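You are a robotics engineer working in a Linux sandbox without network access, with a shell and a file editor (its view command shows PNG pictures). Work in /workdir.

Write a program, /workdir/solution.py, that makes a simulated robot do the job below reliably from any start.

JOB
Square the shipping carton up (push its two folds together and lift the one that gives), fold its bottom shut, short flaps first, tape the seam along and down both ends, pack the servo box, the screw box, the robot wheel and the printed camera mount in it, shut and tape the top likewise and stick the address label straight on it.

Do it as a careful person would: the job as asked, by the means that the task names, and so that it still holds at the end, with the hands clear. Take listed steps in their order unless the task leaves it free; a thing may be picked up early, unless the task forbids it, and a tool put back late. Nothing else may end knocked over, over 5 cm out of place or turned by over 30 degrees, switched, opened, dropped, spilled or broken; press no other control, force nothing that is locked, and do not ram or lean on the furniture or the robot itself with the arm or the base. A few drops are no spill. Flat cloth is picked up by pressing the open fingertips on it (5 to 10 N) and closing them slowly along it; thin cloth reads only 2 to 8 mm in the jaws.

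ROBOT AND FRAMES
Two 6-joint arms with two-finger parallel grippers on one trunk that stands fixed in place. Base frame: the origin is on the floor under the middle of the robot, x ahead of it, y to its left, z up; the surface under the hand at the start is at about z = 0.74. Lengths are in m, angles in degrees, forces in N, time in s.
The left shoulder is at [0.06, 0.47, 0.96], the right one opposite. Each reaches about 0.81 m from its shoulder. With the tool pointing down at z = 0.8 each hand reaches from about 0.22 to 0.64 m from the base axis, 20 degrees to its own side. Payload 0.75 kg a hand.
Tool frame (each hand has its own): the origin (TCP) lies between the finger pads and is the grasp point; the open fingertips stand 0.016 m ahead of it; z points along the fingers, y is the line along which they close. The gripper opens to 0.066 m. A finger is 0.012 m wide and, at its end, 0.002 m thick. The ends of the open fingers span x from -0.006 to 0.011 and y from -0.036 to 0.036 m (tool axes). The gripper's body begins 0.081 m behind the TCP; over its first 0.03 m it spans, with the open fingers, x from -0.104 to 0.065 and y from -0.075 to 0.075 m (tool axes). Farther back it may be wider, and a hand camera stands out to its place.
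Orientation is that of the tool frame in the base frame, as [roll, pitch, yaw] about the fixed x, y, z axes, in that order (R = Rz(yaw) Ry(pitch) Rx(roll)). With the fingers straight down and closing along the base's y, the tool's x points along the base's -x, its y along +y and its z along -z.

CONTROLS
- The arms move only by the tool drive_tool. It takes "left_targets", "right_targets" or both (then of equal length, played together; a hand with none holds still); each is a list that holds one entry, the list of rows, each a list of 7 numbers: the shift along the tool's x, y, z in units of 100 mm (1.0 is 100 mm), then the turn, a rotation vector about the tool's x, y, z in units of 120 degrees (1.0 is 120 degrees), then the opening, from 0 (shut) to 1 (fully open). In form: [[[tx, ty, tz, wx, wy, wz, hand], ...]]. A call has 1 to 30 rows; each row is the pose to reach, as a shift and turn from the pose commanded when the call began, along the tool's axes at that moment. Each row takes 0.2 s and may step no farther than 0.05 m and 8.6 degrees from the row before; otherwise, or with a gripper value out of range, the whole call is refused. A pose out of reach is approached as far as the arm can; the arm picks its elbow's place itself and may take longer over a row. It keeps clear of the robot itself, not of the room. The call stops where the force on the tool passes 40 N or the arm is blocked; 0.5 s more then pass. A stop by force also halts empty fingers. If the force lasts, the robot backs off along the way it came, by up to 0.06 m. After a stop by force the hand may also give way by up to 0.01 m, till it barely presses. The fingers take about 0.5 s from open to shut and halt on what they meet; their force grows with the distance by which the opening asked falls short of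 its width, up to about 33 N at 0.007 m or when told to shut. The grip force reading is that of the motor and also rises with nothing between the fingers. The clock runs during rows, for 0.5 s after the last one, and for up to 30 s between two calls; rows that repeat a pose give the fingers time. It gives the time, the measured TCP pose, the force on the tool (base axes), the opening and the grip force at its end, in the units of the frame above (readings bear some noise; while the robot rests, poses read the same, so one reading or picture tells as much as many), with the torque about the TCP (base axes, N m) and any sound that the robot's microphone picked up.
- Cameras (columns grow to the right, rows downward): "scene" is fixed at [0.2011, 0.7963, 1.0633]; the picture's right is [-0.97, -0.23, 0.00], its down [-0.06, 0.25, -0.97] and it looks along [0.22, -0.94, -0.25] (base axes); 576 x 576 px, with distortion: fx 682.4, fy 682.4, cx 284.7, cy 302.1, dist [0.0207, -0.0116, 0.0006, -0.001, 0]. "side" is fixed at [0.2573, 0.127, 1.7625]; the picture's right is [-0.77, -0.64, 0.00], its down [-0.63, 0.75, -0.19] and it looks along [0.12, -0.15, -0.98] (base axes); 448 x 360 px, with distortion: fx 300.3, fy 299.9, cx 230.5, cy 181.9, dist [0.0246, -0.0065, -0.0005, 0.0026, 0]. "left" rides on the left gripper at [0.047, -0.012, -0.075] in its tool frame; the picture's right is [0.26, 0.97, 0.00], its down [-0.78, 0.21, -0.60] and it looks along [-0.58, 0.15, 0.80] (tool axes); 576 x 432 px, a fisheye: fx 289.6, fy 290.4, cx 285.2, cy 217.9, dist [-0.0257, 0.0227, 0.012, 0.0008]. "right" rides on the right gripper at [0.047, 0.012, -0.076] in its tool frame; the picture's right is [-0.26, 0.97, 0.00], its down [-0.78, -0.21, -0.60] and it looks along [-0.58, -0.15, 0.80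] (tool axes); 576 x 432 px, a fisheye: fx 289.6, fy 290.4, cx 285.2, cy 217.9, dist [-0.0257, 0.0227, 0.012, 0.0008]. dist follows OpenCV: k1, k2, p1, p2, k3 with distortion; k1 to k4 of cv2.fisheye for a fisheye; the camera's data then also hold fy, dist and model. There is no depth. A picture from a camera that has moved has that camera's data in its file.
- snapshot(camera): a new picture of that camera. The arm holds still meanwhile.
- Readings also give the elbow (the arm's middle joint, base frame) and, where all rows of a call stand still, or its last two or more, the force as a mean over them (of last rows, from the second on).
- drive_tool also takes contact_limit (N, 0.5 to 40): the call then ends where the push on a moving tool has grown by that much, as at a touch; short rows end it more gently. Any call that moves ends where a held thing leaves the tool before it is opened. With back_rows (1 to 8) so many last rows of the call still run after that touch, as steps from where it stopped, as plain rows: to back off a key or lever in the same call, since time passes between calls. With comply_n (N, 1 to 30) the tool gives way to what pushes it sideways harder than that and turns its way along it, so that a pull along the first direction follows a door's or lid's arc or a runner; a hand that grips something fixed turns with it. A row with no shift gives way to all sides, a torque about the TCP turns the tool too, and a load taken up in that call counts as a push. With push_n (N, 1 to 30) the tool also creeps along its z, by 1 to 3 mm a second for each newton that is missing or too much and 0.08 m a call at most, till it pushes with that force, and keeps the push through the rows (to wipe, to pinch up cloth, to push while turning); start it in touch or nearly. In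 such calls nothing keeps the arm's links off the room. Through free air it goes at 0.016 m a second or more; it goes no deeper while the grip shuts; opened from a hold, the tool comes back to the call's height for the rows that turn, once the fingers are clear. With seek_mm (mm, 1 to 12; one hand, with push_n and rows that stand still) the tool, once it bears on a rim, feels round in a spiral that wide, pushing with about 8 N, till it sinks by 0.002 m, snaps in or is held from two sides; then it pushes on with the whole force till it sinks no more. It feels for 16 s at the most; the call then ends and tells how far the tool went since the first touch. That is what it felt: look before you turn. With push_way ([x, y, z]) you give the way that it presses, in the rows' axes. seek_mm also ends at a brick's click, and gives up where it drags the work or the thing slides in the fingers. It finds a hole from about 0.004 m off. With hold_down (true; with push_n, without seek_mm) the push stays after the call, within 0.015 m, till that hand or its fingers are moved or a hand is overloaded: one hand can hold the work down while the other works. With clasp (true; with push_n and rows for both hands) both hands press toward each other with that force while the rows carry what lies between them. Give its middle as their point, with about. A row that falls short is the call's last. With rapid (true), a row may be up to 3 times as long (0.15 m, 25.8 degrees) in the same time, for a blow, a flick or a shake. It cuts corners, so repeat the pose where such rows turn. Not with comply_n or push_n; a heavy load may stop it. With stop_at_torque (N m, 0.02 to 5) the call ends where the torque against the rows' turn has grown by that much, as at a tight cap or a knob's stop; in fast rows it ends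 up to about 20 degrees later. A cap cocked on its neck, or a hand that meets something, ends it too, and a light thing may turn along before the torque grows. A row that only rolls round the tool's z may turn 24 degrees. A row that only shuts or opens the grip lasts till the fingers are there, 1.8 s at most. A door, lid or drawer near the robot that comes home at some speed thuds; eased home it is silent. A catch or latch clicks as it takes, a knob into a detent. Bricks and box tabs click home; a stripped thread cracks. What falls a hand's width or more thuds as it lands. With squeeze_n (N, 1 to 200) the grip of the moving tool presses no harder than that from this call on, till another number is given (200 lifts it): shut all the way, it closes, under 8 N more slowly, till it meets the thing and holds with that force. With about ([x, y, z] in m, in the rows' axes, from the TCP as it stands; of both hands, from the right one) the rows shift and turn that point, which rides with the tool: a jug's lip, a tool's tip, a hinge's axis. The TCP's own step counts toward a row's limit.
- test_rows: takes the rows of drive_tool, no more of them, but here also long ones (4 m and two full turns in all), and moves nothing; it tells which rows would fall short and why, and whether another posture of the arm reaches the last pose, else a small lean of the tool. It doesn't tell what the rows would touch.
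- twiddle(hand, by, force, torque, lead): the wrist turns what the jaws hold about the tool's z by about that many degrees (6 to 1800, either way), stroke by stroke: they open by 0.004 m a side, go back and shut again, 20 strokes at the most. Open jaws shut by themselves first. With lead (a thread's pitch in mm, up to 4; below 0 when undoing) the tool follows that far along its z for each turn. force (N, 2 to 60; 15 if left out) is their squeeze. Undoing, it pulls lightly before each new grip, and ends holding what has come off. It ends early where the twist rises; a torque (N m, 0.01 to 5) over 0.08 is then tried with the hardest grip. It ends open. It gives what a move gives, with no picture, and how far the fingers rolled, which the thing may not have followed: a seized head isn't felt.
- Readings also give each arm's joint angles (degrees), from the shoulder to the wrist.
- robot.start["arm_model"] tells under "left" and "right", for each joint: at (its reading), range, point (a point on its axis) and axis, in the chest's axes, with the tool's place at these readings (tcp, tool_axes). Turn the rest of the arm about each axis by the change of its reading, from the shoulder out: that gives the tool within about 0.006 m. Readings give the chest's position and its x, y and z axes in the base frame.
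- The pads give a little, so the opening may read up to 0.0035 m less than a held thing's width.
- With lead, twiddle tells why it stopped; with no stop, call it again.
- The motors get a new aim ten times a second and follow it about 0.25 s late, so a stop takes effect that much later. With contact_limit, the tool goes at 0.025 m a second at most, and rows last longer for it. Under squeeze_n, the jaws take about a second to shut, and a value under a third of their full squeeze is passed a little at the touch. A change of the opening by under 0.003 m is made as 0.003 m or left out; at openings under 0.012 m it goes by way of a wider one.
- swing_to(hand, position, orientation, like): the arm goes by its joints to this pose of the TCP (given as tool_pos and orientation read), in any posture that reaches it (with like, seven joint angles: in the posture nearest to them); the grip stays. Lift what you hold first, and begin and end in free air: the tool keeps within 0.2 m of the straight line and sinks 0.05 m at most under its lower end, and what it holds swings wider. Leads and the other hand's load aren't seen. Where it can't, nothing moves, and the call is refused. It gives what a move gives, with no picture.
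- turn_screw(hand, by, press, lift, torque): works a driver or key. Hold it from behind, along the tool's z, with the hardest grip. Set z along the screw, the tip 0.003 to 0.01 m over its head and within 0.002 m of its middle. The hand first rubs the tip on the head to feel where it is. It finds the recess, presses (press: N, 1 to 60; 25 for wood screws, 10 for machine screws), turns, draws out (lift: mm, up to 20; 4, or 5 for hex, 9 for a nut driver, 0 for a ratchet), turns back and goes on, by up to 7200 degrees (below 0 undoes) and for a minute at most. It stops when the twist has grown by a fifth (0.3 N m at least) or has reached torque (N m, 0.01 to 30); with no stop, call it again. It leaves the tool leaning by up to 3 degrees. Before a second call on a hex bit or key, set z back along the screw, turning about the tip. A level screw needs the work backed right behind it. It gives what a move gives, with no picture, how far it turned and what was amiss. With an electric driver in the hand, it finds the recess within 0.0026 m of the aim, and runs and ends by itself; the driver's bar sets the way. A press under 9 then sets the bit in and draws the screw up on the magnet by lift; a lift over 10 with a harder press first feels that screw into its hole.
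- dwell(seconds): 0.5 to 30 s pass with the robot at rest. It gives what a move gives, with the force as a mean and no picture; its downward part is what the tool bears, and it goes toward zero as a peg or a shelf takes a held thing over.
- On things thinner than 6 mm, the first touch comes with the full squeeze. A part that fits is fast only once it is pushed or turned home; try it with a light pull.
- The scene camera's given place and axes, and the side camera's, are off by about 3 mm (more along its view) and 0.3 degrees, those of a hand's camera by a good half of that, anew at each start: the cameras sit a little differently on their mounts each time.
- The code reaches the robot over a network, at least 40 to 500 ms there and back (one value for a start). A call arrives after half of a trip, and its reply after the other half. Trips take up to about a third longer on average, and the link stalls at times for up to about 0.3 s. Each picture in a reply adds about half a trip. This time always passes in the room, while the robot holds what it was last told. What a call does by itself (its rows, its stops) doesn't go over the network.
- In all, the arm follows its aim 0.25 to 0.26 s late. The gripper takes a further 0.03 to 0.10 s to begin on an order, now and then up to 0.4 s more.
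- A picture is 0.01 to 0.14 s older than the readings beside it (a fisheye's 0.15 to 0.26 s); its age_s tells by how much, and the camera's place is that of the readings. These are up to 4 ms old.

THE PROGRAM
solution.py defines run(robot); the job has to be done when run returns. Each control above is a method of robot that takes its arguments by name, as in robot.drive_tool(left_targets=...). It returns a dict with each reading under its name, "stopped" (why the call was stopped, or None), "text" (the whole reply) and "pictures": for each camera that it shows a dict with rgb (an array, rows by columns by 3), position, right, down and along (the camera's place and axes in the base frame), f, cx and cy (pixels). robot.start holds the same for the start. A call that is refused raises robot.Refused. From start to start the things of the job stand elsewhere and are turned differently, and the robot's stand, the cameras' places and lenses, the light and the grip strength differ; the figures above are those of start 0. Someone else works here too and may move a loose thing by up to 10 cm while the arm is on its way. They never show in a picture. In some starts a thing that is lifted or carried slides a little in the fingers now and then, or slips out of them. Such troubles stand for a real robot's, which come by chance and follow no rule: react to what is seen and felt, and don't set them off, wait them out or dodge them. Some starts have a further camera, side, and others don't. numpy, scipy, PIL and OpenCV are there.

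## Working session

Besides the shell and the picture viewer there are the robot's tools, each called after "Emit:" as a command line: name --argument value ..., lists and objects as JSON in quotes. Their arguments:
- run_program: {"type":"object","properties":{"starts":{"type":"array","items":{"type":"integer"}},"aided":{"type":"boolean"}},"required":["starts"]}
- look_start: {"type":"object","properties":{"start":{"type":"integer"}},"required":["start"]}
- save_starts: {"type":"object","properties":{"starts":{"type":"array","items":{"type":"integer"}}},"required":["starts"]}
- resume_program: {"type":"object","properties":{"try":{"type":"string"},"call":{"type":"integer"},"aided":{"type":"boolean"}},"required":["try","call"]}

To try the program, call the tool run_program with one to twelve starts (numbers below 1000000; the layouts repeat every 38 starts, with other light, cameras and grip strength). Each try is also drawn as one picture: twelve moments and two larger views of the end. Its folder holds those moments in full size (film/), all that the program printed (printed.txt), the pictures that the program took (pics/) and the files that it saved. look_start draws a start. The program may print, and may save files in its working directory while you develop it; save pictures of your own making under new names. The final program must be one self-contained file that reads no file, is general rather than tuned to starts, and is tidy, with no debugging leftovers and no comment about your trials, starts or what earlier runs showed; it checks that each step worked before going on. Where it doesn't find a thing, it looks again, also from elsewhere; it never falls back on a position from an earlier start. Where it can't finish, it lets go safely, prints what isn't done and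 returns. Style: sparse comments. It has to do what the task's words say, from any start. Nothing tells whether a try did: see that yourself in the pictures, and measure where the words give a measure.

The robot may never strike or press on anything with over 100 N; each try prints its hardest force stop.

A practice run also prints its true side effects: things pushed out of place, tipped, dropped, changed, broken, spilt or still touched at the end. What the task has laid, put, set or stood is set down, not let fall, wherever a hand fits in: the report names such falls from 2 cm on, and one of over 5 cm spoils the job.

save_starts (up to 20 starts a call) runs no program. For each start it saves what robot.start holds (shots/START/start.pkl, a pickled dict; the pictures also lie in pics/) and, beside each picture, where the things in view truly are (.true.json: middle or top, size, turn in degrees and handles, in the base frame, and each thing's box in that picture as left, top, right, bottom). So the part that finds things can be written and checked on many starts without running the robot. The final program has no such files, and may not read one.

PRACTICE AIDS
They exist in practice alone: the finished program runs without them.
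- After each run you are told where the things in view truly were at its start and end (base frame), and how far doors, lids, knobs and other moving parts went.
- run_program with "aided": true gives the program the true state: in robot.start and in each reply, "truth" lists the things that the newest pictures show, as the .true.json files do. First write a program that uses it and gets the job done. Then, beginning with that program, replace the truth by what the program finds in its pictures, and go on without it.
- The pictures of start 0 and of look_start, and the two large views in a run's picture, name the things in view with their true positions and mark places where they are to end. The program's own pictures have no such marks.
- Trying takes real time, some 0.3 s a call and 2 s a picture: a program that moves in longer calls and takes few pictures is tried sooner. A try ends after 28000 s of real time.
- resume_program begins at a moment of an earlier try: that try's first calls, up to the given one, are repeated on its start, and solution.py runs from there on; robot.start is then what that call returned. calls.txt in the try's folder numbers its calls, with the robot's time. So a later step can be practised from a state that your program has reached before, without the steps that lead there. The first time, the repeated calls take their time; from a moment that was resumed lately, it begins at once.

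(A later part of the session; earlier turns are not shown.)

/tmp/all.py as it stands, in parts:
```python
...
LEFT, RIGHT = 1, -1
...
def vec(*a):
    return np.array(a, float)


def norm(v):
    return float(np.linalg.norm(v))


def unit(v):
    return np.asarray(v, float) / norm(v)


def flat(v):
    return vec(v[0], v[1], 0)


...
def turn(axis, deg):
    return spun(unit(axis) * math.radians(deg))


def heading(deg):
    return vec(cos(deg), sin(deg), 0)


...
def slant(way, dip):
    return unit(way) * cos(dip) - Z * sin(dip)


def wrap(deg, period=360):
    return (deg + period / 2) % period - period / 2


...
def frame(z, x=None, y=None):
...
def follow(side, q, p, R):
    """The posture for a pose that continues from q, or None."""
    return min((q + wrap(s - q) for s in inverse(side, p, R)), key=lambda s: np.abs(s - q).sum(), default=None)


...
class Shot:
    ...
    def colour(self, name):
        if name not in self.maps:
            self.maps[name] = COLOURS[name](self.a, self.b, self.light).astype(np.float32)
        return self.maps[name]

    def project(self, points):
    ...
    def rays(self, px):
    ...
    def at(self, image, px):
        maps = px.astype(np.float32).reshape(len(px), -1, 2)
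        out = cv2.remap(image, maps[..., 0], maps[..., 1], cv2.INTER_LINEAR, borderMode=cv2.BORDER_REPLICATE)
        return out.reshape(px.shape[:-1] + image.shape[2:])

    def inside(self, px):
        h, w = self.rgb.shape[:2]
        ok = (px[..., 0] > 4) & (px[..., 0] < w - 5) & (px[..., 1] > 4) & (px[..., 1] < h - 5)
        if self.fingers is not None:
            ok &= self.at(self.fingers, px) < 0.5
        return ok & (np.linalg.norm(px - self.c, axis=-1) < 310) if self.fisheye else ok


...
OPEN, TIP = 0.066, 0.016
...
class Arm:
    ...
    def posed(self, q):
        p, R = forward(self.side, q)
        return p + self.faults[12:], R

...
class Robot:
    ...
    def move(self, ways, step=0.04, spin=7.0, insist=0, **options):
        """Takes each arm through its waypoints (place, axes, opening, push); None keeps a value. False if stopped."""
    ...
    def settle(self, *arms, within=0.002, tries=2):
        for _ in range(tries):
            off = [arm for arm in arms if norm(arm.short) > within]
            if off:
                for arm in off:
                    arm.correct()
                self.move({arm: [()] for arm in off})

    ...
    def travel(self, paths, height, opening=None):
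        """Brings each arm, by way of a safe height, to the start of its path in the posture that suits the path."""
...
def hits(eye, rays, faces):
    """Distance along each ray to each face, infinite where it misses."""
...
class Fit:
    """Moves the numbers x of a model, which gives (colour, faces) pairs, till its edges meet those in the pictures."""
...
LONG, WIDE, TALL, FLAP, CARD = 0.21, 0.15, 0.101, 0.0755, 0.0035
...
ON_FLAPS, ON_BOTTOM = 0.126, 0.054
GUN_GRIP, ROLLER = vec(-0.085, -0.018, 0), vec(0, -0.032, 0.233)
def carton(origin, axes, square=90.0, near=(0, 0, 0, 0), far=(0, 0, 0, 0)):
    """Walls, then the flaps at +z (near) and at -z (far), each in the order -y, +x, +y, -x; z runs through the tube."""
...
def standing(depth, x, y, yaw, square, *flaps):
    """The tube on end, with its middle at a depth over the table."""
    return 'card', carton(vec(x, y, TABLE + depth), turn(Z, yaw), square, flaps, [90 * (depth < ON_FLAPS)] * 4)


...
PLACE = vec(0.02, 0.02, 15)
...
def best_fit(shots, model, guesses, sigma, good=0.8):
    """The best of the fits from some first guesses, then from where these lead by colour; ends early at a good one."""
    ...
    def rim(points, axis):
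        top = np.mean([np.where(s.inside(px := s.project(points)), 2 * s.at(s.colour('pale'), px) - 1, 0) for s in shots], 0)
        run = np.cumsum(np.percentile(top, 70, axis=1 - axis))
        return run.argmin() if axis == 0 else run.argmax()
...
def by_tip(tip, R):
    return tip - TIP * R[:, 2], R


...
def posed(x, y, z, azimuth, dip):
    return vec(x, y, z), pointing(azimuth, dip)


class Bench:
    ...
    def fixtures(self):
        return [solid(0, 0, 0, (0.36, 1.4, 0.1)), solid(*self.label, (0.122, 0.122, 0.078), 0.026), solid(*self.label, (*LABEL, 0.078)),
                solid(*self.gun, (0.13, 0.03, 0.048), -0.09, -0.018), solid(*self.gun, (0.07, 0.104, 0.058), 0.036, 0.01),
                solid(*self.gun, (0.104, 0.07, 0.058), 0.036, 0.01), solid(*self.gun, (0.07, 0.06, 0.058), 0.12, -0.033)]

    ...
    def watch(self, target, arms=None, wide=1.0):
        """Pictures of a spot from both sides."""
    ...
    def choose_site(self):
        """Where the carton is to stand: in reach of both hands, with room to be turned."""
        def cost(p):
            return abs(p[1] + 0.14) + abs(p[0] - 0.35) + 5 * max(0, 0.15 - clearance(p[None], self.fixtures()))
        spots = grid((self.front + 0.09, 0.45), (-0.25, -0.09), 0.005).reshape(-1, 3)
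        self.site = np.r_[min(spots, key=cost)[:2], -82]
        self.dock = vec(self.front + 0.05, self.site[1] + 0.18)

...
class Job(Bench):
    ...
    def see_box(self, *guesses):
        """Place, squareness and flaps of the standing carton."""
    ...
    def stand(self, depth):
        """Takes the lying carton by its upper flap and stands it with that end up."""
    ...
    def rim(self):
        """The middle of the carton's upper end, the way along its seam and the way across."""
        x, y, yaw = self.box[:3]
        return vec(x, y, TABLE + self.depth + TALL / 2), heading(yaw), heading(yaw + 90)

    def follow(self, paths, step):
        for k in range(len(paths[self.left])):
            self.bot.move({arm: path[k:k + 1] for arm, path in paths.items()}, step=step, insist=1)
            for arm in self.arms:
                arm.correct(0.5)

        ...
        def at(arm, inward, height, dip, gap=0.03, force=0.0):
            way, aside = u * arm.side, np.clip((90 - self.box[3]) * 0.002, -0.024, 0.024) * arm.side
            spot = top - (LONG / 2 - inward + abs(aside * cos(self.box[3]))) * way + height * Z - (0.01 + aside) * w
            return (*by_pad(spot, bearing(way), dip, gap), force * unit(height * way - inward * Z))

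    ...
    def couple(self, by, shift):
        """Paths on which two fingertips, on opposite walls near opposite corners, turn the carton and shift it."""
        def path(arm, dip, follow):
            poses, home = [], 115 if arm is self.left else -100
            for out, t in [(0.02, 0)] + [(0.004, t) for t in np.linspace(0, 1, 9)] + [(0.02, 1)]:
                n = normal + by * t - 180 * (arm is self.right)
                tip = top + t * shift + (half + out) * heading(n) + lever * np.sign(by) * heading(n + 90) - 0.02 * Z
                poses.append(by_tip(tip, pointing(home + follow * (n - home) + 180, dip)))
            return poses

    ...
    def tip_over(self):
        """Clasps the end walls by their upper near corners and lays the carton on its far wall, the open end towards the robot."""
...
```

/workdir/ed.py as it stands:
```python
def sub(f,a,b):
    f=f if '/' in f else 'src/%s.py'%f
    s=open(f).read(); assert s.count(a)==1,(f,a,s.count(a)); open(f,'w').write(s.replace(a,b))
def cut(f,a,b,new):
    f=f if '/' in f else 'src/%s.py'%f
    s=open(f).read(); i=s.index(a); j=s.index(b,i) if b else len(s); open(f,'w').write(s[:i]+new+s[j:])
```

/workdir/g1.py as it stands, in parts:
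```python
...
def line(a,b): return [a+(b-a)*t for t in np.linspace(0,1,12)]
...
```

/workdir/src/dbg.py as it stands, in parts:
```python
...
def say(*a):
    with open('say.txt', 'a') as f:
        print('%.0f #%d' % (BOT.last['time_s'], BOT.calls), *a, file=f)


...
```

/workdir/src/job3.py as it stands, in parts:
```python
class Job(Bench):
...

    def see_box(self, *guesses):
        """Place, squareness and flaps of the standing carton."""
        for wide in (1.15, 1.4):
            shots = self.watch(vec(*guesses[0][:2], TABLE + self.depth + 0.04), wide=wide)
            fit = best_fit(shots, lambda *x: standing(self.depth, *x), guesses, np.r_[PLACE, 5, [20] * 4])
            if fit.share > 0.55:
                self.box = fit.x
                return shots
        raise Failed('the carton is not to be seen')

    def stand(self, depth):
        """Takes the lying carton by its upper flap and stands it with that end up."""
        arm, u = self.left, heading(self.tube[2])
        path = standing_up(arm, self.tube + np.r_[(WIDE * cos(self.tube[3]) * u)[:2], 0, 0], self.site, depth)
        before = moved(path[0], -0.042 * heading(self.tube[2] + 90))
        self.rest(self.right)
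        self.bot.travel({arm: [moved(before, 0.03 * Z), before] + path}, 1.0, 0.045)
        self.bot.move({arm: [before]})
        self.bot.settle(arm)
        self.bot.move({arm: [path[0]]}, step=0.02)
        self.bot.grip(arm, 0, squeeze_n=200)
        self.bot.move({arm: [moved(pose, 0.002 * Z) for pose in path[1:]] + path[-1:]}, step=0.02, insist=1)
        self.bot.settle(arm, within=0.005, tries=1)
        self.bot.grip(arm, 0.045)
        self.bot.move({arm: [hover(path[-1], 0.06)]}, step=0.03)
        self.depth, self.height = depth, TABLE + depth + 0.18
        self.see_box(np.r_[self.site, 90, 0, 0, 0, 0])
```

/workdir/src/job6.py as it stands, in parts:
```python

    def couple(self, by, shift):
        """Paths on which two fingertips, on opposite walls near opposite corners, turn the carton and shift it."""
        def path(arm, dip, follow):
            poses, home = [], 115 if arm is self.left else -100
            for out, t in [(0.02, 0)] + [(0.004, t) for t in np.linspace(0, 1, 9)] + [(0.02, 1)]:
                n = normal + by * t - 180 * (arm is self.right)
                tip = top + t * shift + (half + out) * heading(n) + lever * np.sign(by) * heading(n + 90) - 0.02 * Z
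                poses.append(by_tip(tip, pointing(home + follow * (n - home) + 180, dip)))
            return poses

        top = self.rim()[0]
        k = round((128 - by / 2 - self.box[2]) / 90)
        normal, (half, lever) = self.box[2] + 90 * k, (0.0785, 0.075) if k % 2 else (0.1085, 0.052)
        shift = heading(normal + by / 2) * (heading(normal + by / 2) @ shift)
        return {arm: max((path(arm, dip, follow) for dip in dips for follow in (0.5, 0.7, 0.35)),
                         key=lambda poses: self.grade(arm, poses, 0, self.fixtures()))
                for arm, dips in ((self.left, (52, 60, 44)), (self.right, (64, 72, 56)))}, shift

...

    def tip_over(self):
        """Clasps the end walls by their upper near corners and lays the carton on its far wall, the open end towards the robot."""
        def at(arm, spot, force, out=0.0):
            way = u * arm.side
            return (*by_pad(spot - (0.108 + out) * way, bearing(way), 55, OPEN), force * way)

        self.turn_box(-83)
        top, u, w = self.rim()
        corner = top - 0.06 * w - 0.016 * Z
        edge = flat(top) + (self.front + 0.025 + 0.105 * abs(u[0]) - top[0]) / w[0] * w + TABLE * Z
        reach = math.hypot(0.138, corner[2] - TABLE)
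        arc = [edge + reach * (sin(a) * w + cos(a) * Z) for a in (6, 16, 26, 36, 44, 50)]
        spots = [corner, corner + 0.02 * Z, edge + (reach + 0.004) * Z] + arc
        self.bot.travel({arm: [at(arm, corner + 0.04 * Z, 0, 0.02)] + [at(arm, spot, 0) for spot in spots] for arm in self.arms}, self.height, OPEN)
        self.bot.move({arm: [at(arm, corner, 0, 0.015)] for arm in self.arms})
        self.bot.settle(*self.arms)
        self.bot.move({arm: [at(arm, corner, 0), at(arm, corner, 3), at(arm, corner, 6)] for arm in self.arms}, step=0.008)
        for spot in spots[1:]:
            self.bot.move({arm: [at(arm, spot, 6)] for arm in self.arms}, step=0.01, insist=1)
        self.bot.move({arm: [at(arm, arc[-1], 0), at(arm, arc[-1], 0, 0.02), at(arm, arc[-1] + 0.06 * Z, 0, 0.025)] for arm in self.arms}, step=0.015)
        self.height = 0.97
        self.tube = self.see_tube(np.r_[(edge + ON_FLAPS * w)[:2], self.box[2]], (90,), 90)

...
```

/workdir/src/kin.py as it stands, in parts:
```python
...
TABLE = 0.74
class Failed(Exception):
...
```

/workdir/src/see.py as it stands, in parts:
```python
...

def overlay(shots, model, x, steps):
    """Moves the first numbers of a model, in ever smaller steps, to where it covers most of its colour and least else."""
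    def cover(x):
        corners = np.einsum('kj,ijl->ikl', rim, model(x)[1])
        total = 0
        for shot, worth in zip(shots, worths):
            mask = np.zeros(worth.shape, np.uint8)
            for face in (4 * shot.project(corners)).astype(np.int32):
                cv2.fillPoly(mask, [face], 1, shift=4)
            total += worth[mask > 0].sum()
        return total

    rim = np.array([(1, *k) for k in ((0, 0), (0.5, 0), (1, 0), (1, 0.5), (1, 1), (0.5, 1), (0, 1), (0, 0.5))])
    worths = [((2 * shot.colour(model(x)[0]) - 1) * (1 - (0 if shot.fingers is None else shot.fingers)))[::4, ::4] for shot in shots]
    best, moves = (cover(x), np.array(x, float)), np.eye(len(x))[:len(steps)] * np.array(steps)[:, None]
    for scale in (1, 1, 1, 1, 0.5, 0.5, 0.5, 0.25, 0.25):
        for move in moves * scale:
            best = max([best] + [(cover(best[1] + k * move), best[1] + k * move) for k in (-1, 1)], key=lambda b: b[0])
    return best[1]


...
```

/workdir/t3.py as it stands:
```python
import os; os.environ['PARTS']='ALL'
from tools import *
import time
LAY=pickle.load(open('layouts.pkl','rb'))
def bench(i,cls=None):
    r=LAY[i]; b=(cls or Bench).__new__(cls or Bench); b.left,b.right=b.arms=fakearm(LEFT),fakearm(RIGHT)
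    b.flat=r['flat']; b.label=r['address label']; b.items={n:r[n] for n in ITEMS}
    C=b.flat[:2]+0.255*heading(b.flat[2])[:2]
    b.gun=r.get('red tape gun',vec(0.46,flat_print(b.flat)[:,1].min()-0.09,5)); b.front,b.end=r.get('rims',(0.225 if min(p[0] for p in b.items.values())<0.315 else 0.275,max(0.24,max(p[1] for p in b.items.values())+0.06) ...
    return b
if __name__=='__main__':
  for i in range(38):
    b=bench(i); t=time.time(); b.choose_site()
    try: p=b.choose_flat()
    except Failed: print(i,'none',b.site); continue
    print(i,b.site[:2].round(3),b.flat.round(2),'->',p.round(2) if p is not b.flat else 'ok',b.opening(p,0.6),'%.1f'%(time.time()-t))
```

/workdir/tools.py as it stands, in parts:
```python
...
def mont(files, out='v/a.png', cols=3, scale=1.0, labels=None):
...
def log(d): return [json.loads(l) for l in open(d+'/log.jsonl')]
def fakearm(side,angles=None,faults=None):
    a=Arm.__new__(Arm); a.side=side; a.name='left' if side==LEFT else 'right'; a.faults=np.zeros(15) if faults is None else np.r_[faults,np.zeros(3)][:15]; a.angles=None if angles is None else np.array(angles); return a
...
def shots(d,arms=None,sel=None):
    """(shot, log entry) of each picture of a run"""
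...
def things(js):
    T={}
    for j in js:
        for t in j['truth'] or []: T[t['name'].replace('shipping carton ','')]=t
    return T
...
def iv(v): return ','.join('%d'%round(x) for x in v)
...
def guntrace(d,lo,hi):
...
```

```bash
cd /workdir && cat > t11.py <<'E'
from tools import *
import time
def dataset(dirs):
    out=[]
    for d in dirs:
        if not os.path.exists(d+'/say.txt'): continue
        L=log(d); P=[j for j in L if j['pic']]
        for l in open(d+'/say.txt'):
            w=l.split()
            if len(w)>3 and w[2]=='fit' and w[3].count(',')==7:
                n=int(w[1][1:]); k=[i for i,j in enumerate(P) if j['n']==n]
                if not k: continue
                x=np.array(w[3].split(','),float)*np.r_[.001,.001,np.ones(6)]
                T=things([j for j in L if j['n']<=n and j['n']>n-2]); 
                if 'shipping carton' not in T: continue
                depth=ON_FLAPS if T['shipping carton']['centre'][2]>0.83 else ON_BOTTOM
                end='bottom flap' if depth==ON_FLAPS else 'top flap'
                u,wv=heading(x[2]),heading(x[2]+90); c=np.array(T['shipping carton']['centre']); 
                same=heading(T['shipping carton']['yaw'])@u>0; frontnear=(c-vec(x[0],x[1],0))@wv<0
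                names=['front','back'][::1 if frontnear else -1]; ends=['right','left'][::1 if same else -1]
                tr=[T.get(s+' '+end,{}).get('now',np.nan) for s in (names[0],ends[0],names[1],ends[1])]
                yaw=T['shipping carton']['yaw']; sq=T.get('left wall',{}).get('now',90)
                out.append((d,k[0],depth,x,np.array(tr),c,yaw))
    return out
def load(d,k):
    ss=[s for s,_ in shots(d,sel=(k-1,k))]
    run=[r for r in (d,'runs/062_start5') if glob.glob(r+'/ck_*.pkl')][0]
    arms=pickle.load(open(glob.glob(run+'/ck_*.pkl')[0],'rb'))[0]
    for s in ss: s.fingers=arms[s.arm.name]['fingers']
    return ss
if __name__=='__main__':
    D=dataset(sorted(glob.glob('runs/06[0-9]_*'))); print(len(D)); pickle.dump(D,open('boxes.pkl','wb'))
    for r in D:
        e=r[3][4:]-r[4]
        if np.nanmax(np.abs(e[[0,2]] if min(r[4][0],r[4][2])>30 else e))>6: print(r[0][5:],r[1],r[3][4:],r[4].round())
E
python3 t11.py
```

```text
55
060_start1 10 [96. 87. 83. 97.] [90. 90. 90. 90.]
060_start1 40 [13.  1.  0.  3.] [33.  0.  0.  1.]
061_start1 16 [93. 86. 83. 88.] [90. 90. 90. 90.]
062_start5 77 [ 83.  91.  84. 100.] [90. 90. 90. 94.]
063_start1 63 [ 95. 104.  84.  88.] [90. 91. 90. 92.]
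064_start5 3 [-43.   9. -29.   4.] [-41.  64. -30.  64.]
064_start5 5 [-44.  14. -28. -14.] [-41.  64. -30.  64.]
064_start5 7 [-44.  15. -29. -14.] [-41.  66. -30.  66.]
064_start5 9 [-43.  23. -28. -14.] [-41.  66. -30.  66.]
064_start5 11 [-43.  68. -29. -15.] [-41.  66. -30.  66.]
064_start5 13 [-43.  83. -28. -14.] [-41.  90. -30.  66.]
064_start5 15 [-43.  94. -29. -13.] [-41.  90. -30.  66.]
064_start5 17 [-43.  92. -29. -14.] [-41.  90. -30.  66.]
```

```bash
cd /workdir && python3 - <<'E'
from ed import *
sub('see','''def overlay(shots''','''def evidence(shots, faces, index):
    """How much the pictures show of one card face: edges along its free sides, and even card between them."""
    corner, base, up = faces[index]
    k = np.linspace(0.08, 0.92, 12)[:, None]
    rims = np.concatenate([corner + k * base + up, corner + k[2::2] * up, corner + k[2::2] * up + base])
    ways = np.repeat([base, up], (12, 10), 0)
    points = np.concatenate([rims] + [corner + k[1::2] * base + t * up for t in (0.3, 0.55, 0.8)])
    total = 0
    for shot in shots:
        px, depth = shot.project(points), np.linalg.norm(points - shot.eye, axis=1)
        seen = shot.inside(px) & (hits(shot.eye, (points - shot.eye) / depth[:, None], faces).min(1) > depth - 0.004)
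        normal = (shot.project(rims + 1e-3 * ways) - px[:22])[:, ::-1] * (1, -1)
        normal /= np.linalg.norm(normal, axis=1)[:, None]
        log = shot.at(shot.log, px[:22, None] + np.arange(-4, 4.1)[:, None] * normal[:, None])
        steps = np.linalg.norm(log[:, 3:] - log[:, :-3], axis=2) * (0.7, 0.9, 1, 1, 0.9, 0.7)
        card = shot.at(shot.colour('card'), px[22:])
        total += (np.tanh(steps.max(1) / 0.2) - 0.5) @ seen[:22] - (1 - card) @ seen[22:]
    return total


def swung(shots, model, x):
    """The standing carton with each flap turned to where the pictures show it best."""
    def worth(i, angle):
        return evidence(shots, model(*x[:i], angle, *x[i + 1:])[1], i) - abs(angle - x[i]) / 100

    x = np.array(x, float)
    for i in (4, 6, 5, 7) * 2:
        x[i] = max(np.arange(-60 if i % 2 == 0 else -15, 104, 2.5), key=lambda angle: worth(i, angle))
    return x


def overlay(shots''')
E
cat > t12.py <<'E'
from t11 import *
D=pickle.load(open('boxes.pkl','rb')); bad=0; t=time.time()
for d,k,depth,x,tr,c,yaw in D:
    ss=load(d,k); m=lambda *x: standing(depth,*x)
    for g in ((0,0,0,0),(90,90,90,90)):
        y=swung(ss,m,np.r_[x[:4],g]); e=y[4:]-tr
        if np.nanmax(np.abs(e[[0,2]] if min(tr[0],tr[2])>30 else e))>8: bad+=1; print(d[5:],k,g[0],y[4:].round(),tr.round())
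print(bad,(time.time()-t)/len(D)/2)
E
python3 t12.py
```

```text
060_start1 22 0 [ 95. 102.  65.  75.] [90. 90. 90. 90.]
060_start1 22 90 [ 92. 102.  65.  75.] [90. 90. 90. 90.]
060_start1 35 0 [15.  2. 25.  2.] [12.  0. -1.  1.]
060_start1 40 0 [35.  2. 22.  2.] [33.  0.  0.  1.]
060_start1 40 90 [35.  2. 22.  2.] [33.  0.  0.  1.]
060_start1 45 0 [35.  0. 22.  5.] [33.  0. -1.  1.]
060_start1 45 90 [35.  0. 22.  5.] [33.  0. -1.  1.]
061_start1 18 0 [80. 68. 85. 88.] [90. 90. 90. 90.]
061_start1 18 90 [80. 68. 90. 85.] [90. 90. 90. 90.]
062_start1 15 0 [ 2.  0. 25.  2.] [ 0. -0. -1.  0.]
062_start1 15 90 [ 2.  0. 25.  2.] [ 0. -0. -1.  0.]
062_start1 17 0 [90. 68. 30. 62.] [-1. 64. -1. 64.]
062_start1 17 90 [92. 68. 30. 62.] [-1. 64. -1. 64.]
062_start5 37 0 [-12. 102.  88.  95.] [90. 94. 90. 90.]
062_start5 55 0 [-12. 102.  88.  95.] [90. 94. 90. 90.]
062_start5 77 0 [-12.  78.  68.  78.] [90. 90. 90. 94.]
062_start5 77 90 [-12. 100.  68.  78.] [90. 90. 90. 94.]
063_start1 15 0 [ 2.  0. 28.  2.] [ 0. -0. -0.  0.]
063_start1 15 90 [ 2.  0. 28.  2.] [ 0. -0. -0.  0.]
063_start1 17 0 [90. 62. 32. 60.] [-1. 64. -1. 63.]
063_start1 17 90 [95. 62. 32. 65.] [-1. 64. -1. 63.]
063_start1 81 90 [-10.  85.  70.  80.] [90. 92. 90. 91.]
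063_start1 85 0 [ 5. 72. 92. 75.] [90. 92. 90. 90.]
063_start1 85 90 [ 5. 72. 92. 75.] [90. 92. 90. 90.]
063_start1 87 0 [-12.  70.  92.  82.] [90. 92. 90. 90.]
063_start1 87 90 [-12.  70.  92.  82.] [90. 92. 90. 90.]
063_start1 89 0 [-12.  75.  68.  78.] [90. 92. 90. 90.]
063_start1 89 90 [-12.  75.  68.  78.] [90. 92. 90. 90.]
063_start1 91 0 [-15.  85.  95.  75.] [90. 92. 90. 90.]
063_start1 91 90 [-15.  80.  70.  78.] [90. 92. 90. 90.]
063_start1 93 0 [-12.  52.  92.  78.] [90. 92. 90. 90.]
063_start1 93 90 [-12.  85.  68.  78.] [90. 92. 90. 90.]
063_start1 95 90 [102. 102.  85.  78.] [90. 92. 90. 90.]
063_start1 97 0 [-2. 55. 68. 80.] [90. 92. 90. 90.]
063_start1 97 90 [-2. 55. 68. 80.] [90. 92. 90. 90.]
35 0.24401359341361306
```

```bash
cd /workdir && cat >> tools.py <<'E'
def wire(s,faces,col=(0,255,0),im=None):
    im=s.rgb[...,::-1].copy() if im is None else im
    for c,a,b in faces:
        P=[c+a*t for t in np.linspace(0,1,6)]+[c+a+b*t for t in np.linspace(0,1,6)]+[c+b+a*t for t in np.linspace(1,0,6)]+[c+b*t for t in np.linspace(1,0,6)]
        cv2.polylines(im,[(s.project(np.array(P))*16).astype(np.int32)],True,col,1,cv2.LINE_AA,4)
    return im
E
python3 - <<'E'
from t11 import *
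D=pickle.load(open('boxes.pkl','rb')); ims=[]
for d,k,depth,x,tr,c,yaw in D:
    if (d[5:],k) in (('063_start1',15),('063_start1',17)):
        ss=load(d,k); m=lambda *x: standing(depth,*x); y=swung(ss,m,np.r_[x[:4],0,0,0,0])
        ims+=[wire(s,m(*y)[1][4:8])[:330] for s in ss]
mont(ims,'v/a.png',2,0.9)
E
```

```text
(no output)
```

View /workdir/v/a.png

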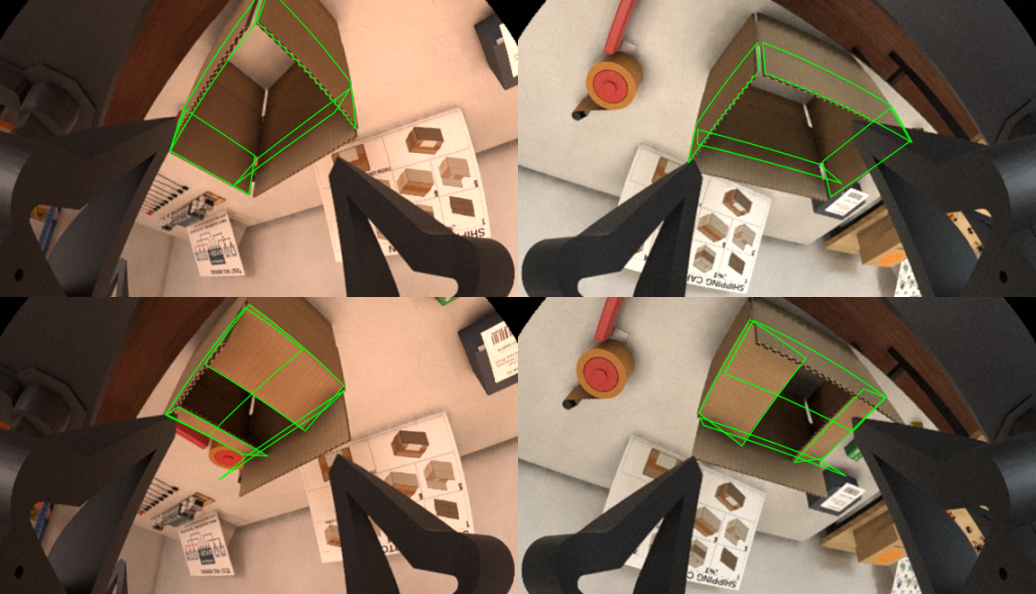

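```bash
cd /workdir && python3 - <<'E'
from ed import *
cut('see','def evidence(','def overlay(shots','''class Sketch:
    """A coarse copy of a picture that tells how well some card faces explain its colours and edges."""

    def __init__(self, shot, near):
        px = shot.project(near)
        low, high = np.clip([px.min(0), px.max(0)], 0, shot.rgb.shape[1::-1])
        px = np.stack(np.meshgrid(*(np.arange(a, b + 9, 3) for a, b in zip(low, high))), -1)
        self.eye, self.rays, seen = shot.eye, shot.rays(px).reshape(-1, 3), shot.inside(px)
        self.card, log = (2 * shot.at(shot.colour('card'), px) - 1) * seen, shot.at(shot.log, px)
        self.steps = []
        for axis, kernel in enumerate((np.ones((3, 1)), np.ones((1, 3)))):
            step = np.tanh(np.linalg.norm(np.diff(log, axis=axis), axis=2) / 0.2)
            self.steps.append(((step + cv2.dilate(step, kernel)) / 2 - 0.4) * np.delete(seen, 0, axis))

    def scores(self, faces, index, options):
        """One score for each option of the face at an index."""
        depths = hits(self.eye, self.rays, np.delete(faces, index, 0))
        depth = depths.min(1)
        rest = np.where(np.isinf(depth), -1, depths.argmin(1))
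        scores = []
        for face in options:
            ids = np.where(hits(self.eye, self.rays, face[None])[:, 0] < depth, len(faces), rest).reshape(self.card.shape)
            scores.append(0.3 * self.card[ids >= 0].sum() + sum(step[np.diff(ids, axis=axis) != 0].sum() for axis, step in enumerate(self.steps)))
        return np.array(scores)


def swung(shots, model, x):
    """The standing carton with each flap turned to where the pictures show it best."""
    faces = model(*x[:4], *[-45] * 4)[1]
    near = np.concatenate([faces[:, 0] + a * faces[:, 1] + b * faces[:, 2] for a in (0, 0.5, 1) for b in (0, 1.3)])
    x, sketches = np.array(x, float), [Sketch(shot, near) for shot in shots]
    for i in (4, 6, 5, 7) * 2:
        angles = np.arange(-60, 93, 3) if i % 2 == 0 else np.arange(-12, 103, 3)
        options = [model(*x[:i], angle, *x[i + 1:])[1][i] for angle in angles]
        x[i] = angles[(sum(sketch.scores(model(*x)[1], i, options) for sketch in sketches) - np.abs(angles - x[i]) / 20).argmax()]
    return x


''')
E
python3 t12.py
```

```text
060_start1 40 0 [36.  0. 15.  3.] [33.  0.  0.  1.]
060_start1 40 90 [36.  0. 15.  3.] [33.  0.  0.  1.]
060_start1 45 0 [33.  0. 18.  3.] [33.  0. -1.  1.]
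060_start1 45 90 [33.  0. 18.  3.] [33.  0. -1.  1.]
061_start1 16 0 [ 87. 102.  48.  42.] [90. 90. 90. 90.]
062_start5 77 0 [ 66.  84.  66. 102.] [90. 90. 90. 94.]
062_start5 77 90 [ 84. 102.  66. 102.] [90. 90. 90. 94.]
7 0.1717050313949585
```

```bash
cd /workdir && python3 - <<'E'
from ed import *
cut('job3','    def see_box(','    def stand(','''    def see_box(self, *guesses):
        """Place, squareness and flaps of the standing carton."""
        model, sigma = functools.partial(standing, self.depth), np.r_[PLACE, 5, [20] * 4]
        for wide in (1.15, 1.4):
            shots = self.watch(vec(*guesses[0][:2], TABLE + self.depth + 0.04), wide=wide)
            fit = best_fit(shots, model, guesses, sigma)
            other = swung(shots, model, fit.x)
            wrong = np.abs(other - fit.x) > 25
            if wrong[4::2].any() or wrong.any() and max(fit.x[4::2]) < 30:
                fit = Fit(shots, lambda x: [model(*x)], np.where(wrong, other, fit.x), sigma, (9, 6, 4, 3))
            if fit.share > 0.55:
                self.box = fit.x
                return shots
        raise Failed('the carton is not to be seen')

''')
E
head -12 src/kin.py
```

```text
import itertools
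import math
import re

import cv2
import numpy as np
from scipy.spatial.transform import Rotation as Rot

X, Y, Z = np.eye(3)
LEFT, RIGHT = 1, -1
TABLE = 0.74
```

```bash
cd /workdir && sed -i 's/^import itertools/import functools\nimport itertools/' src/kin.py && sed -n 13,170p src/kin.py
```

```text
class Failed(Exception):
    pass


# ---------------------------------------------------------------- geometry

def vec(*a):
    return np.array(a, float)


def norm(v):
    return float(np.linalg.norm(v))


def unit(v):
    return np.asarray(v, float) / norm(v)


def flat(v):
    return vec(v[0], v[1], 0)


def sin(deg):
    return math.sin(math.radians(deg))


def cos(deg):
    return math.cos(math.radians(deg))


def spun(rotvec):
    return cv2.Rodrigues(np.asarray(rotvec, float))[0]


def turn(axis, deg):
    return spun(unit(axis) * math.radians(deg))


def heading(deg):
    return vec(cos(deg), sin(deg), 0)


def bearing(v):
    return math.degrees(math.atan2(v[1], v[0]))


def slant(way, dip):
    return unit(way) * cos(dip) - Z * sin(dip)


def wrap(deg, period=360):
    return (deg + period / 2) % period - period / 2


def rotvec(R):
    return Rot.from_matrix(R).as_rotvec()


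def angle_between(Ra, Rb):
    return math.degrees(math.acos(np.clip((np.trace(Ra.T @ Rb) - 1) / 2, -1, 1)))


def frame(z, x=None, y=None):
    z = unit(z)
    if x is not None:
        x = unit(x - z * (z @ x))
        return np.column_stack([x, np.cross(z, x), z])
    y = unit(y - z * (z @ y))
    return np.column_stack([np.cross(y, z), y, z])


def pointing(azimuth, dip, roll=0):
    """Tool axes with the jaws level and the camera underneath, then rolled."""
    return frame(slant(heading(azimuth), dip), y=heading(azimuth + 90)) @ turn(Z, roll)


# -------------------------------------------------------------- kinematics

UPPER, FORE, HAND, CRANK = 0.30594, 0.3, 0.2, math.atan2(0.06, 0.3)
Q_LOW, Q_HIGH = vec(-175, -104, 14, -175, -105, -175), vec(175, 70, 163, 175, 126, 175)
MIRROR = {LEFT: np.diag([1.0, -1.0, 1.0]), RIGHT: np.eye(3)}
FLANGE = turn(Y, 90)


def shoulder(side):
    return vec(0.06, 0.47 * side, 0.96)


def links(side, q):
    """Shoulder, elbow, wrist and TCP, and the tool's axes."""
    a, M = np.radians(q), MIRROR[side]
    R = spun(Z * a[0])
    elbow = R @ spun(Y * (a[1] + CRANK)) @ Z * UPPER
    R = R @ spun(Y * (a[1] + a[2] - math.pi / 2))
    wrist = elbow + R[:, 0] * FORE
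    R = R @ spun(X * a[3]) @ spun(Y * a[4]) @ spun(X * a[5]) @ FLANGE
    return np.array([0 * Z, elbow, wrist, wrist + R[:, 2] * HAND]) @ M + shoulder(side), M @ R @ M


def forward(side, q):
    points, R = links(side, q)
    return points[3], R


def inverse(side, p, R):
    """Both wrist postures for a pose, not checked against the limits."""
    M = MIRROR[side]
    R = M @ R @ M
    w = M @ (p - shoulder(side)) - R[:, 2] * HAND
    d = norm(w)
    if not 0.05 < d < UPPER + FORE - 1e-4:
        return []
    bend = math.acos((d * d - UPPER ** 2 - FORE ** 2) / (2 * UPPER * FORE))
    lean = math.atan2(norm(w[:2]), w[2]) - math.atan2(FORE * math.sin(bend), UPPER + FORE * math.cos(bend))
    q = [math.atan2(w[1], w[0]), lean - CRANK, bend + CRANK]
    W = (spun(Z * q[0]) @ spun(Y * (q[1] + q[2] - math.pi / 2))).T @ R @ FLANGE.T
    b = math.acos(np.clip(W[0, 0], -1, 1))
    a, c = math.atan2(W[1, 0], -W[2, 0]), math.atan2(W[0, 1], W[0, 2])
    return [wrap(np.degrees(q + [a, b, c])), wrap(np.degrees(q + [a + math.pi, -b, c + math.pi]))]


def margin(q):
    return np.minimum(q - Q_LOW, Q_HIGH - q).min()


def follow(side, q, p, R):
    """The posture for a pose that continues from q, or None."""
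    return min((q + wrap(s - q) for s in inverse(side, p, R)), key=lambda s: np.abs(s - q).sum(), default=None)


def posture(side, poses):
    """The joint angles from which a path is followed best, and the least margin on it."""
    best = None, -np.inf
    for first in inverse(side, *poses[0][:2]):
        q, least = first, np.inf
        for pose in poses:
            q = follow(side, q, *pose[:2])
            if q is None:
                return None, -np.inf
            wrist = pose[0] - HAND * pose[1][:, 2]
            least = min(least, margin(q), q[4] * np.sign(first[4]) - 5, 600 * max(wrist[2] - 0.915, wrist[0] - 0.21))
        best = max(best, (first, least), key=lambda b: b[1])
    return best


def torques(side, q, forces):
    """Joint torques that carry the arm and give forces at points of the tool."""
    def work(q):
        points, R = links(side, q)
        return 6.9 * points[1, 2] + 8.8 * points[2, 2] + sum(
            force @ (points[3] + R @ point) for force, point in [(7.8 * Z, vec(-0.015, 0, -0.115))] + forces)
    now = work(q)
    return np.array([work(q + step) - now for step in np.eye(6) * 0.01]) / math.radians(0.01)
```

```bash
cd /workdir && python3 - <<'E'
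from ed import *
cut('job6','    def couple(','    def tip_over(','''    def cage(self, by, shift):
        """Paths on which the open hands, each astride one of two opposite upright edges, turn the carton and shift it."""
        def path(arm, corner, dip, follow):
            poses, home = [], 120 if arm is self.left else -100
            for out, up, t in [(0.014, 0.06, 0), (0.014, 0, 0)] + [(0.001, 0, t) for t in np.linspace(0, 1, 7)] + [(0.014, 0, 1), (0.014, 0.06, 1)]:
                yaw = self.box[2] + by * t
                away = yaw + corner
                tip = top + t * shift + turn(Z, yaw) @ (np.sign(heading(corner)) * (0.1085, 0.0785, 0)) + (out - 0.033) * heading(away)
                lean = away + np.clip((1 - follow) * wrap(home - away), -32, 32)
                poses.append(by_tip(tip + (up - 0.035) * Z, frame(slant(-heading(lean), dip), y=heading(away - 90))))
            return poses

        top, plans = self.rim()[0], []
        for corner in (45, 135, 225, 315):
            if abs(wrap(self.box[2] + by / 2 + corner - 120)) < 65:
                best = {arm: max(((self.grade(arm, poses, OPEN, self.fixtures()), poses) for dip in dips for follow in (1, 0.6, 0.2)
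                                  for poses in [path(arm, corner + 90 - 90 * arm.side, dip, follow)]), key=lambda plan: plan[0])
                        for arm, dips in ((self.left, (55, 63, 47)), (self.right, (68, 76, 60)))}
                plans.append((min(grade for grade, _ in best.values()), {arm: poses for arm, (_, poses) in best.items()}))
        return max(plans, key=lambda plan: plan[0])

    def turn_box(self, yaw, about=False):
        """Turns the standing carton to a direction, or by half a turn more, and brings it back to the site."""
        for _ in range(8):
            by, shift = yaw - 180 * about - self.box[2], flat(self.site - self.box[:3])
            if abs(by) < 6 and norm(shift) < 0.022:
                self.box[2] += 180 * about
                return
            for strokes in (1, 2, 3, 4):
                grade, paths = self.cage(by / strokes, shift)
                if grade > 0.6 and abs(by) < 100 * strokes:
                    break
            self.bot.travel(paths, self.height, OPEN)
            self.bot.settle(*self.arms, within=0.004, tries=1)
            self.bot.move({arm: path[1:3] for arm, path in paths.items()}, step=0.015, insist=1)
            self.follow({arm: path[3:-2] for arm, path in paths.items()}, 0.014)
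            self.bot.move({arm: path[-2:] for arm, path in paths.items()}, step=0.02, insist=1)
            guess = self.box + np.r_[shift[:2], by / strokes, np.zeros(5)]
            self.see_box(guess, (guess + self.box) / 2, self.box)
        raise Failed('the carton could not be turned')

''')
E
cat > t13.py <<'E'
from t3 import *
for i in (1,5,24,2,37):
    b=bench(i,Job); b.choose_site(); print(i,b.site.round(3))
    for b.depth in (ON_FLAPS,ON_BOTTOM):
        r=[]
        for yaw,by in ((-93,-90),(-183,-90),(-93,90),(-3,90),(-93,-60),(-153,-60),(-213,-60),(-82,-11),(-93,10)):
            b.box=np.r_[b.site[:2],yaw,90,90,90,90,90]; r.append(round(b.cage(by,0*Z)[0],2))
        print('  ',r)
E
python3 t13.py
```

```text
1 [  0.365  -0.14  -82.   ]
   [-1, 1, 1, -1, 1, 1, 1, 1, 1]
   [-1, np.float64(0.98), np.float64(0.98), -1, 1, 1, np.float64(0.98), 1, 1]
5 [  0.35  -0.14 -82.  ]
   [-1, 1, 1, -1, 1, 1, 1, 1, 1]
   [-1, 1, 1, -1, 1, 1, 1, 1, 1]
24 [  0.365  -0.24  -82.   ]
   [-1, -1, -1, -1, 1, -1, -1, 1, 1]
   [-1, -1, -1, -1, np.float64(0.83), np.float64(-0.2), -1, 1, 1]
2 [  0.365  -0.14  -82.   ]
   [-1, 1, 1, -1, 1, 1, 1, 1, 1]
   [-1, np.float64(0.98), np.float64(0.98), -1, 1, 1, np.float64(0.98), 1, 1]
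37 [  0.365  -0.14  -82.   ]
   [-1, 1, 1, -1, 1, 1, 1, 1, 1]
   [-1, np.float64(0.98), np.float64(0.98), -1, 1, 1, np.float64(0.98), 1, 1]
```

```bash
cd /workdir && sed -n '/^def guntrace/,/^def wire/p' tools.py | head -24; python3 -c "
from tools import *
guntrace('runs/063_start1',166,213)" | cut -c1-120
```

```text
def guntrace(d,lo,hi):
    from scipy.optimize import least_squares
    for j in log(d):
        T=things([j]); g=T.get('red tape gun'); c0=T.get('shipping carton')
        if not(lo<=j['n']<=hi) or j['pic'] or not g or not c0: continue
        a=fakearm(RIGHT,j['right']['angles'],j['right']['faults']); p,R=a.pose
        c,h,H=np.array(g['centre']),np.array(g['handles'][0]),np.column_stack([Z,Y,-X])
        def held(x):
            G=R@turn(Y,x[2])@turn(X,x[3])@H
            return p-G@(GUN_GRIP+vec(x[0],0,x[1]))+R[:,1]*x[4],G
        def res(x):
            o,G=held(x); return np.r_[(o-c)/0.001,(o+G@vec(-0.094,-0.018,0)-h)/0.001,x/vec(0.02,0.02,20,20,0.003)]
        G=held(least_squares(res,np.zeros(5),x_scale=[0.01,0.01,5,5,0.01]).x)[1]; ro=c+G@vec(0.141,-0.05,0)
        u=heading(c0['yaw']); u=u*np.sign(-u[1]); w=np.cross(Z,u); f=np.array(c0['centre']); top=f+w*0.0769*np.sign(0.35-f[0])+(TALL/2+0.003)*Z; B=np.column_stack([u,w,Z]); gg=B.T@G
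        print(j['n'],'n',iv(R.T@(ro-p)*1000),'ro',iv((ro-top)@B*1000),'phi %.0f'%math.degrees(math.atan2(-gg[2,0],-gg[0,0])),'sh',iv(np.array(j['right']['short'])@B*1000),'box',iv(f*1000),j['heard'][7:])
def wire(s,faces,col=(0,255,0),im=None):
167 n -17,-30,238 ro 31,17,72 phi 56 sh -6,-2,-1 box 274,-130,862 
169 n -16,-32,238 ro -6,2,43 phi 56 sh -12,-2,-5 box 274,-129,863 
170 n -11,-30,238 ro -9,0,42 phi 56 sh -9,-8,-4 box 280,-127,865 
171 n -10,-27,239 ro -12,-2,40 phi 55 sh -9,-9,-1 box 282,-126,866 
173 n -3,-15,240 ro -18,-2,37 phi 52 sh -12,-6,-7 box 282,-125,866 
174 n -11,-7,236 ro -23,0,35 phi 50 sh -9,-9,1 box 285,-124,867 
175 n -17,-13,234 ro -18,-1,35 phi 51 sh -8,-3,-1 box 285,-123,867 
177 n -49,-45,224 ro -16,2,13 phi 57 sh 14,15,0 box 277,-127,862 rip
178 n -66,-18,222 ro -28,10,14 phi 50 sh 24,19,-1 box 277,-127,862 
180 n -73,-15,219 ro -8,-8,13 phi 48 sh 24,14,5 box 277,-127,862 rip
182 n -77,-15,218 ro 16,-13,14 phi 48 sh 22,10,6 box 277,-127,862 
184 n -82,-16,215 ro 39,-12,14 phi 49 sh 21,9,6 box 277,-127,862 
186 n -85,-21,213 ro 67,-12,14 phi 47 sh 18,6,5 box 277,-127,862 
188 n -84,-22,214 ro 88,-13,14 phi 38 sh 17,2,4 box 277,-127,862 snap, rip
190 n -82,-22,216 ro 103,-15,13 phi 25 sh 15,0,2 box 277,-127,862 rip
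192 n -80,-19,218 ro 117,-14,10 phi 15 sh 11,-1,2 box 277,-127,862 
194 n -82,-33,216 ro 121,-12,17 phi 5 sh 12,-1,4 box 277,-128,862 
195 n -82,-32,216 ro 143,-12,15 phi 4 sh 11,-2,4 box 277,-128,862 
196 n -81,-33,216 ro 151,-13,-11 phi 3 sh 14,-2,4 box 277,-128,862 
197 n -84,-33,215 ro 126,-13,-7 phi 3 sh 19,-2,3 box 276,-129,862 
198 n -83,-45,212 ro 124,-11,-31 phi 6 sh 10,0,2 box 276,-129,862 rip
199 n -82,-44,214 ro 124,-15,-42 phi 6 sh 10,1,2 box 276,-129,862 rip
200 n -82,-44,213 ro 124,-15,-53 phi 6 sh 10,1,2 box 276,-129,862 
201 n -81,-45,213 ro 154,-9,-32 phi 7 sh 11,-3,4 box 276,-129,862 
202 n -79,-40,213 ro 150,-9,-12 phi 49 sh 2,2,3 box 276,-129,862 
203 n -79,-41,212 ro 155,-5,-10 phi 50 sh 0,0,0 box 276,-129,862 
204 n -80,-43,212 ro 126,-5,-8 phi 50 sh 2,0,-2 box 276,-129,862 
205 n -78,-48,212 ro 123,-6,-9 phi 53 sh 3,0,-4 box 276,-129,862 
206 n -76,-49,212 ro 124,-9,-11 phi 55 sh 3,1,-3 box 276,-129,862 
207 n -76,-48,211 ro 123,-6,-9 phi 58 sh 2,0,-3 box 276,-129,862 
208 n -76,-52,212 ro 123,-9,-10 phi 54 sh 3,0,-6 box 276,-129,862 rip
209 n -76,-52,211 ro 122,-11,-12 phi 50 sh 4,0,-4 box 276,-129,862 
210 n -76,-51,211 ro 121,-10,-13 phi 58 sh 3,2,-2 box 276,-129,862 
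211 n -77,-53,211 ro 122,-8,-13 phi 63 sh 2,2,-2 box 276,-129,862 
212 n -76,-52,211 ro 180,-6,2 phi 56 sh 0,-1,-2 box 276,-129,862 
213 n -78,-53,210 ro 181,-5,2 phi 56 sh 0,-1,-3 box 275,-130,862 
```

```bash
cd /workdir && cat > t14.py <<'E'
from tools import *
from scipy.optimize import least_squares
def gunpose(j):
    T=things([j]); g=T.get('red tape gun')
    a=fakearm(RIGHT,j['right']['angles'],j['right']['faults']); p,R=a.pose
    c,h,H=np.array(g['centre']),np.array(g['handles'][0]),np.column_stack([Z,Y,-X])
    def held(x):
        G=R@turn(Y,x[2])@turn(X,x[3])@H
        return p-G@(GUN_GRIP+vec(x[0],0,x[1]))+R[:,1]*x[4],G
    def res(x):
        o,G=held(x); return np.r_[(o-c)/0.001,(o+G@vec(-0.094,-0.018,0)-h)/0.001,x/vec(0.02,0.02,20,20,0.003)]
    G=held(least_squares(res,np.zeros(5),x_scale=[0.01,0.01,5,5,0.01]).x)[1]; return c,G
if __name__=='__main__':
  d=sys.argv[1]; lo,hi=map(int,sys.argv[2:4]); ims=[]
  P=[j for j in log(d) if j['pic']]; sel=[k for k,j in enumerate(P) if lo<=j['n']<=hi and j['pic'][0]=='left']
  for s,j in shots(d,sel=sel):
    T=things([j])
    if 'red tape gun' not in T or 'shipping carton' not in T: continue
    c,G=gunpose(j); ro=c+G@vec(0.141,-0.05,0); c0=T['shipping carton']
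    u=heading(c0['yaw']); u=u*np.sign(-u[1]); w=np.cross(Z,u); f=np.array(c0['centre']); top=f+w*0.0769*np.sign(0.35-f[0])+(TALL/2+0.003)*Z
    up,k=unit(np.cross(ro-s.eye,w)),np.arange(-90,91)/1000
    tape=s.at(s.colour('tape'),s.project(ro+k[:,None,None]*w+k[95:125,None]*up)); b=np.convolve(tape.mean(1),np.ones(55),'same')/48
    print(j['n'],iv((ro-top)@np.column_stack([u,w,Z])*1000),'est-true %.0f'%(1000*k[b>b.max()-0.02].mean()),'%.2f'%b.max(),end=' | ')
    im=s.rgb[...,::-1].copy()
    for P3,col in ((ro+np.outer([-0.024,0.024],G[:,2]),(0,255,0)),(top+np.outer([-0.03,0.105],u),(255,0,0))):
        a,b=s.project(P3).astype(int); cv2.line(im,tuple(map(int,a)),tuple(map(int,b)),col)
    ims.append(im[20:260,150:420])
  mont(ims[:12],'v/a.png',4,1.0)
E
python3 t14.py runs/063_start1 331 352
```

```text
333 22,20,71 est-true 1 0.86 | 337 -17,1,37 est-true -0 0.94 | 341 -18,-1,21 est-true -1 0.98 | 344 -28,-14,10 est-true 0 0.50 | 346 -13,-10,9 est-true -1 0.50 | 348 5,-10,9 est-true 0 0.52 | 350 25,-8,9 est-true 1 0.54 | 352 47,-8,9 est-true 1 0.56 | 
```

View /workdir/v/a.png

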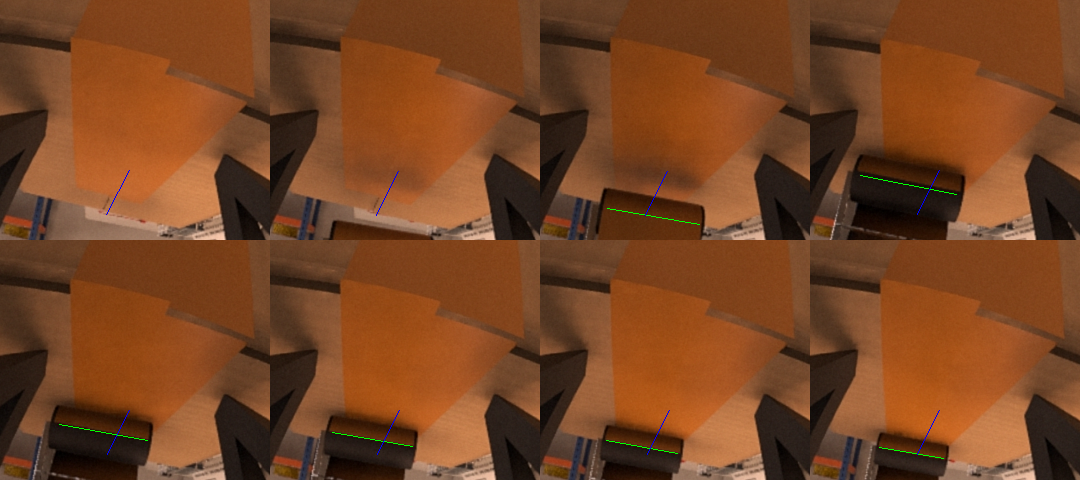

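```bash
cd /workdir && cat > t15.py <<'E'
from t14 import *
def gt(d,lo,hi,x0=0.35):
  for j in log(d):
    T=things([j])
    if not(lo<=j['n']<=hi) or j['pic'] or 'red tape gun' not in T or 'shipping carton' not in T: continue
    c,G=gunpose(j); ro=c+G@vec(0.141,-0.05,0); c0=T['shipping carton']
    u=heading(c0['yaw']); u=u*np.sign(-u[1]); w=np.cross(Z,u); f=np.array(c0['centre']); top=f+w*0.0769*np.sign(x0-f[0])+(TALL/2+0.003)*Z; B=np.column_stack([u,w,Z])
    a=fakearm(RIGHT,j['right']['angles'],j['right']['faults']); p,R=a.pose; pa,Ra=a.posed(np.array(j['right']['aim'])); n=R.T@(ro-p); g=B.T@G
    print(j['n'],'n',iv(n*1000),'ro',iv((ro-top)@B*1000),'phi %.0f/%.0f'%(math.degrees(math.atan2(-g[2,0],-g[0,0])),math.degrees(math.asin(g[2,2]))),'lag',iv((pa+Ra@n-ro)@B*1000),'tcp %.0f'%((p-top)@w*1000),'dq',iv((np.array(j['right']['aim'])-a.q)*10),j['heard'][7:])
if __name__=='__main__': gt(sys.argv[1],*map(int,sys.argv[2:4]))
E
python3 t15.py runs/063_start1 335 362
```

```text
335 n -25,-33,234 ro -16,4,37 phi 57/-1 lag -7,-8,0 tcp -2 dq 9,1,1,5,0,4 
336 n -25,-34,234 ro -17,1,37 phi 57/-2 lag -5,-7,-1 tcp -4 dq 8,0,2,2,1,-4 
338 n -25,-35,234 ro -18,2,27 phi 57/-1 lag -3,-7,-4 tcp -6 dq 6,3,4,2,0,-4 
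339 n -25,-36,233 ro -18,-2,22 phi 57/-1 lag -2,-3,1 tcp -7 dq 4,3,-5,1,5,-1 
340 n -27,-36,233 ro -18,-1,21 phi 57/-1 lag -2,-1,1 tcp -7 dq 4,0,-1,0,0,0 
342 n -28,-36,233 ro -28,-11,10 phi 55/-1 lag 8,8,0 tcp -13 dq -10,0,-2,-4,1,0 rip
343 n -33,-18,234 ro -28,-14,10 phi 51/1 lag 20,14,-11 tcp -18 dq -17,3,1,-19,-1,16 
345 n -35,-17,234 ro -13,-10,9 phi 48/0 lag 20,13,-9 tcp -12 dq -16,4,-5,-20,2,20 rip
347 n -35,-17,233 ro 5,-10,9 phi 48/-1 lag 21,12,-9 tcp -9 dq -16,2,-4,-21,1,17 rip
349 n -37,-15,234 ro 25,-6,9 phi 48/-0 lag 19,8,-9 tcp -7 dq -11,0,-2,-20,-1,19 rip
351 n -34,-15,235 ro 47,-8,9 phi 45/-1 lag 16,5,-9 tcp -7 dq -10,-3,4,-16,-4,18 rip
353 n -38,-13,234 ro 66,-5,10 phi 36/0 lag 15,4,-10 tcp -9 dq -10,-3,1,-17,-5,20 rip
355 n -37,-11,235 ro 80,-6,9 phi 24/0 lag 11,1,-9 tcp -10 dq -9,-7,1,-15,-6,19 rip
357 n -36,-11,236 ro 91,-7,8 phi 14/0 lag 9,0,-10 tcp -11 dq -10,-8,4,-13,-8,13 rip
359 n -36,-33,235 ro 102,-10,13 phi 5/-1 lag 4,1,-3 tcp -14 dq -9,-6,3,-5,-3,1 
360 n -36,-35,235 ro 122,-10,8 phi 5/-1 lag 5,2,-1 tcp -15 dq -10,-6,2,-3,-2,0 
361 n -36,-35,235 ro 125,-11,-15 phi 3/-1 lag 6,3,-3 tcp -13 dq -14,-8,6,-3,-5,2 
362 n -35,-43,233 ro 119,-6,-21 phi 5/-1 lag 3,0,-4 tcp -6 dq -7,-8,5,-5,-6,3 rip
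```

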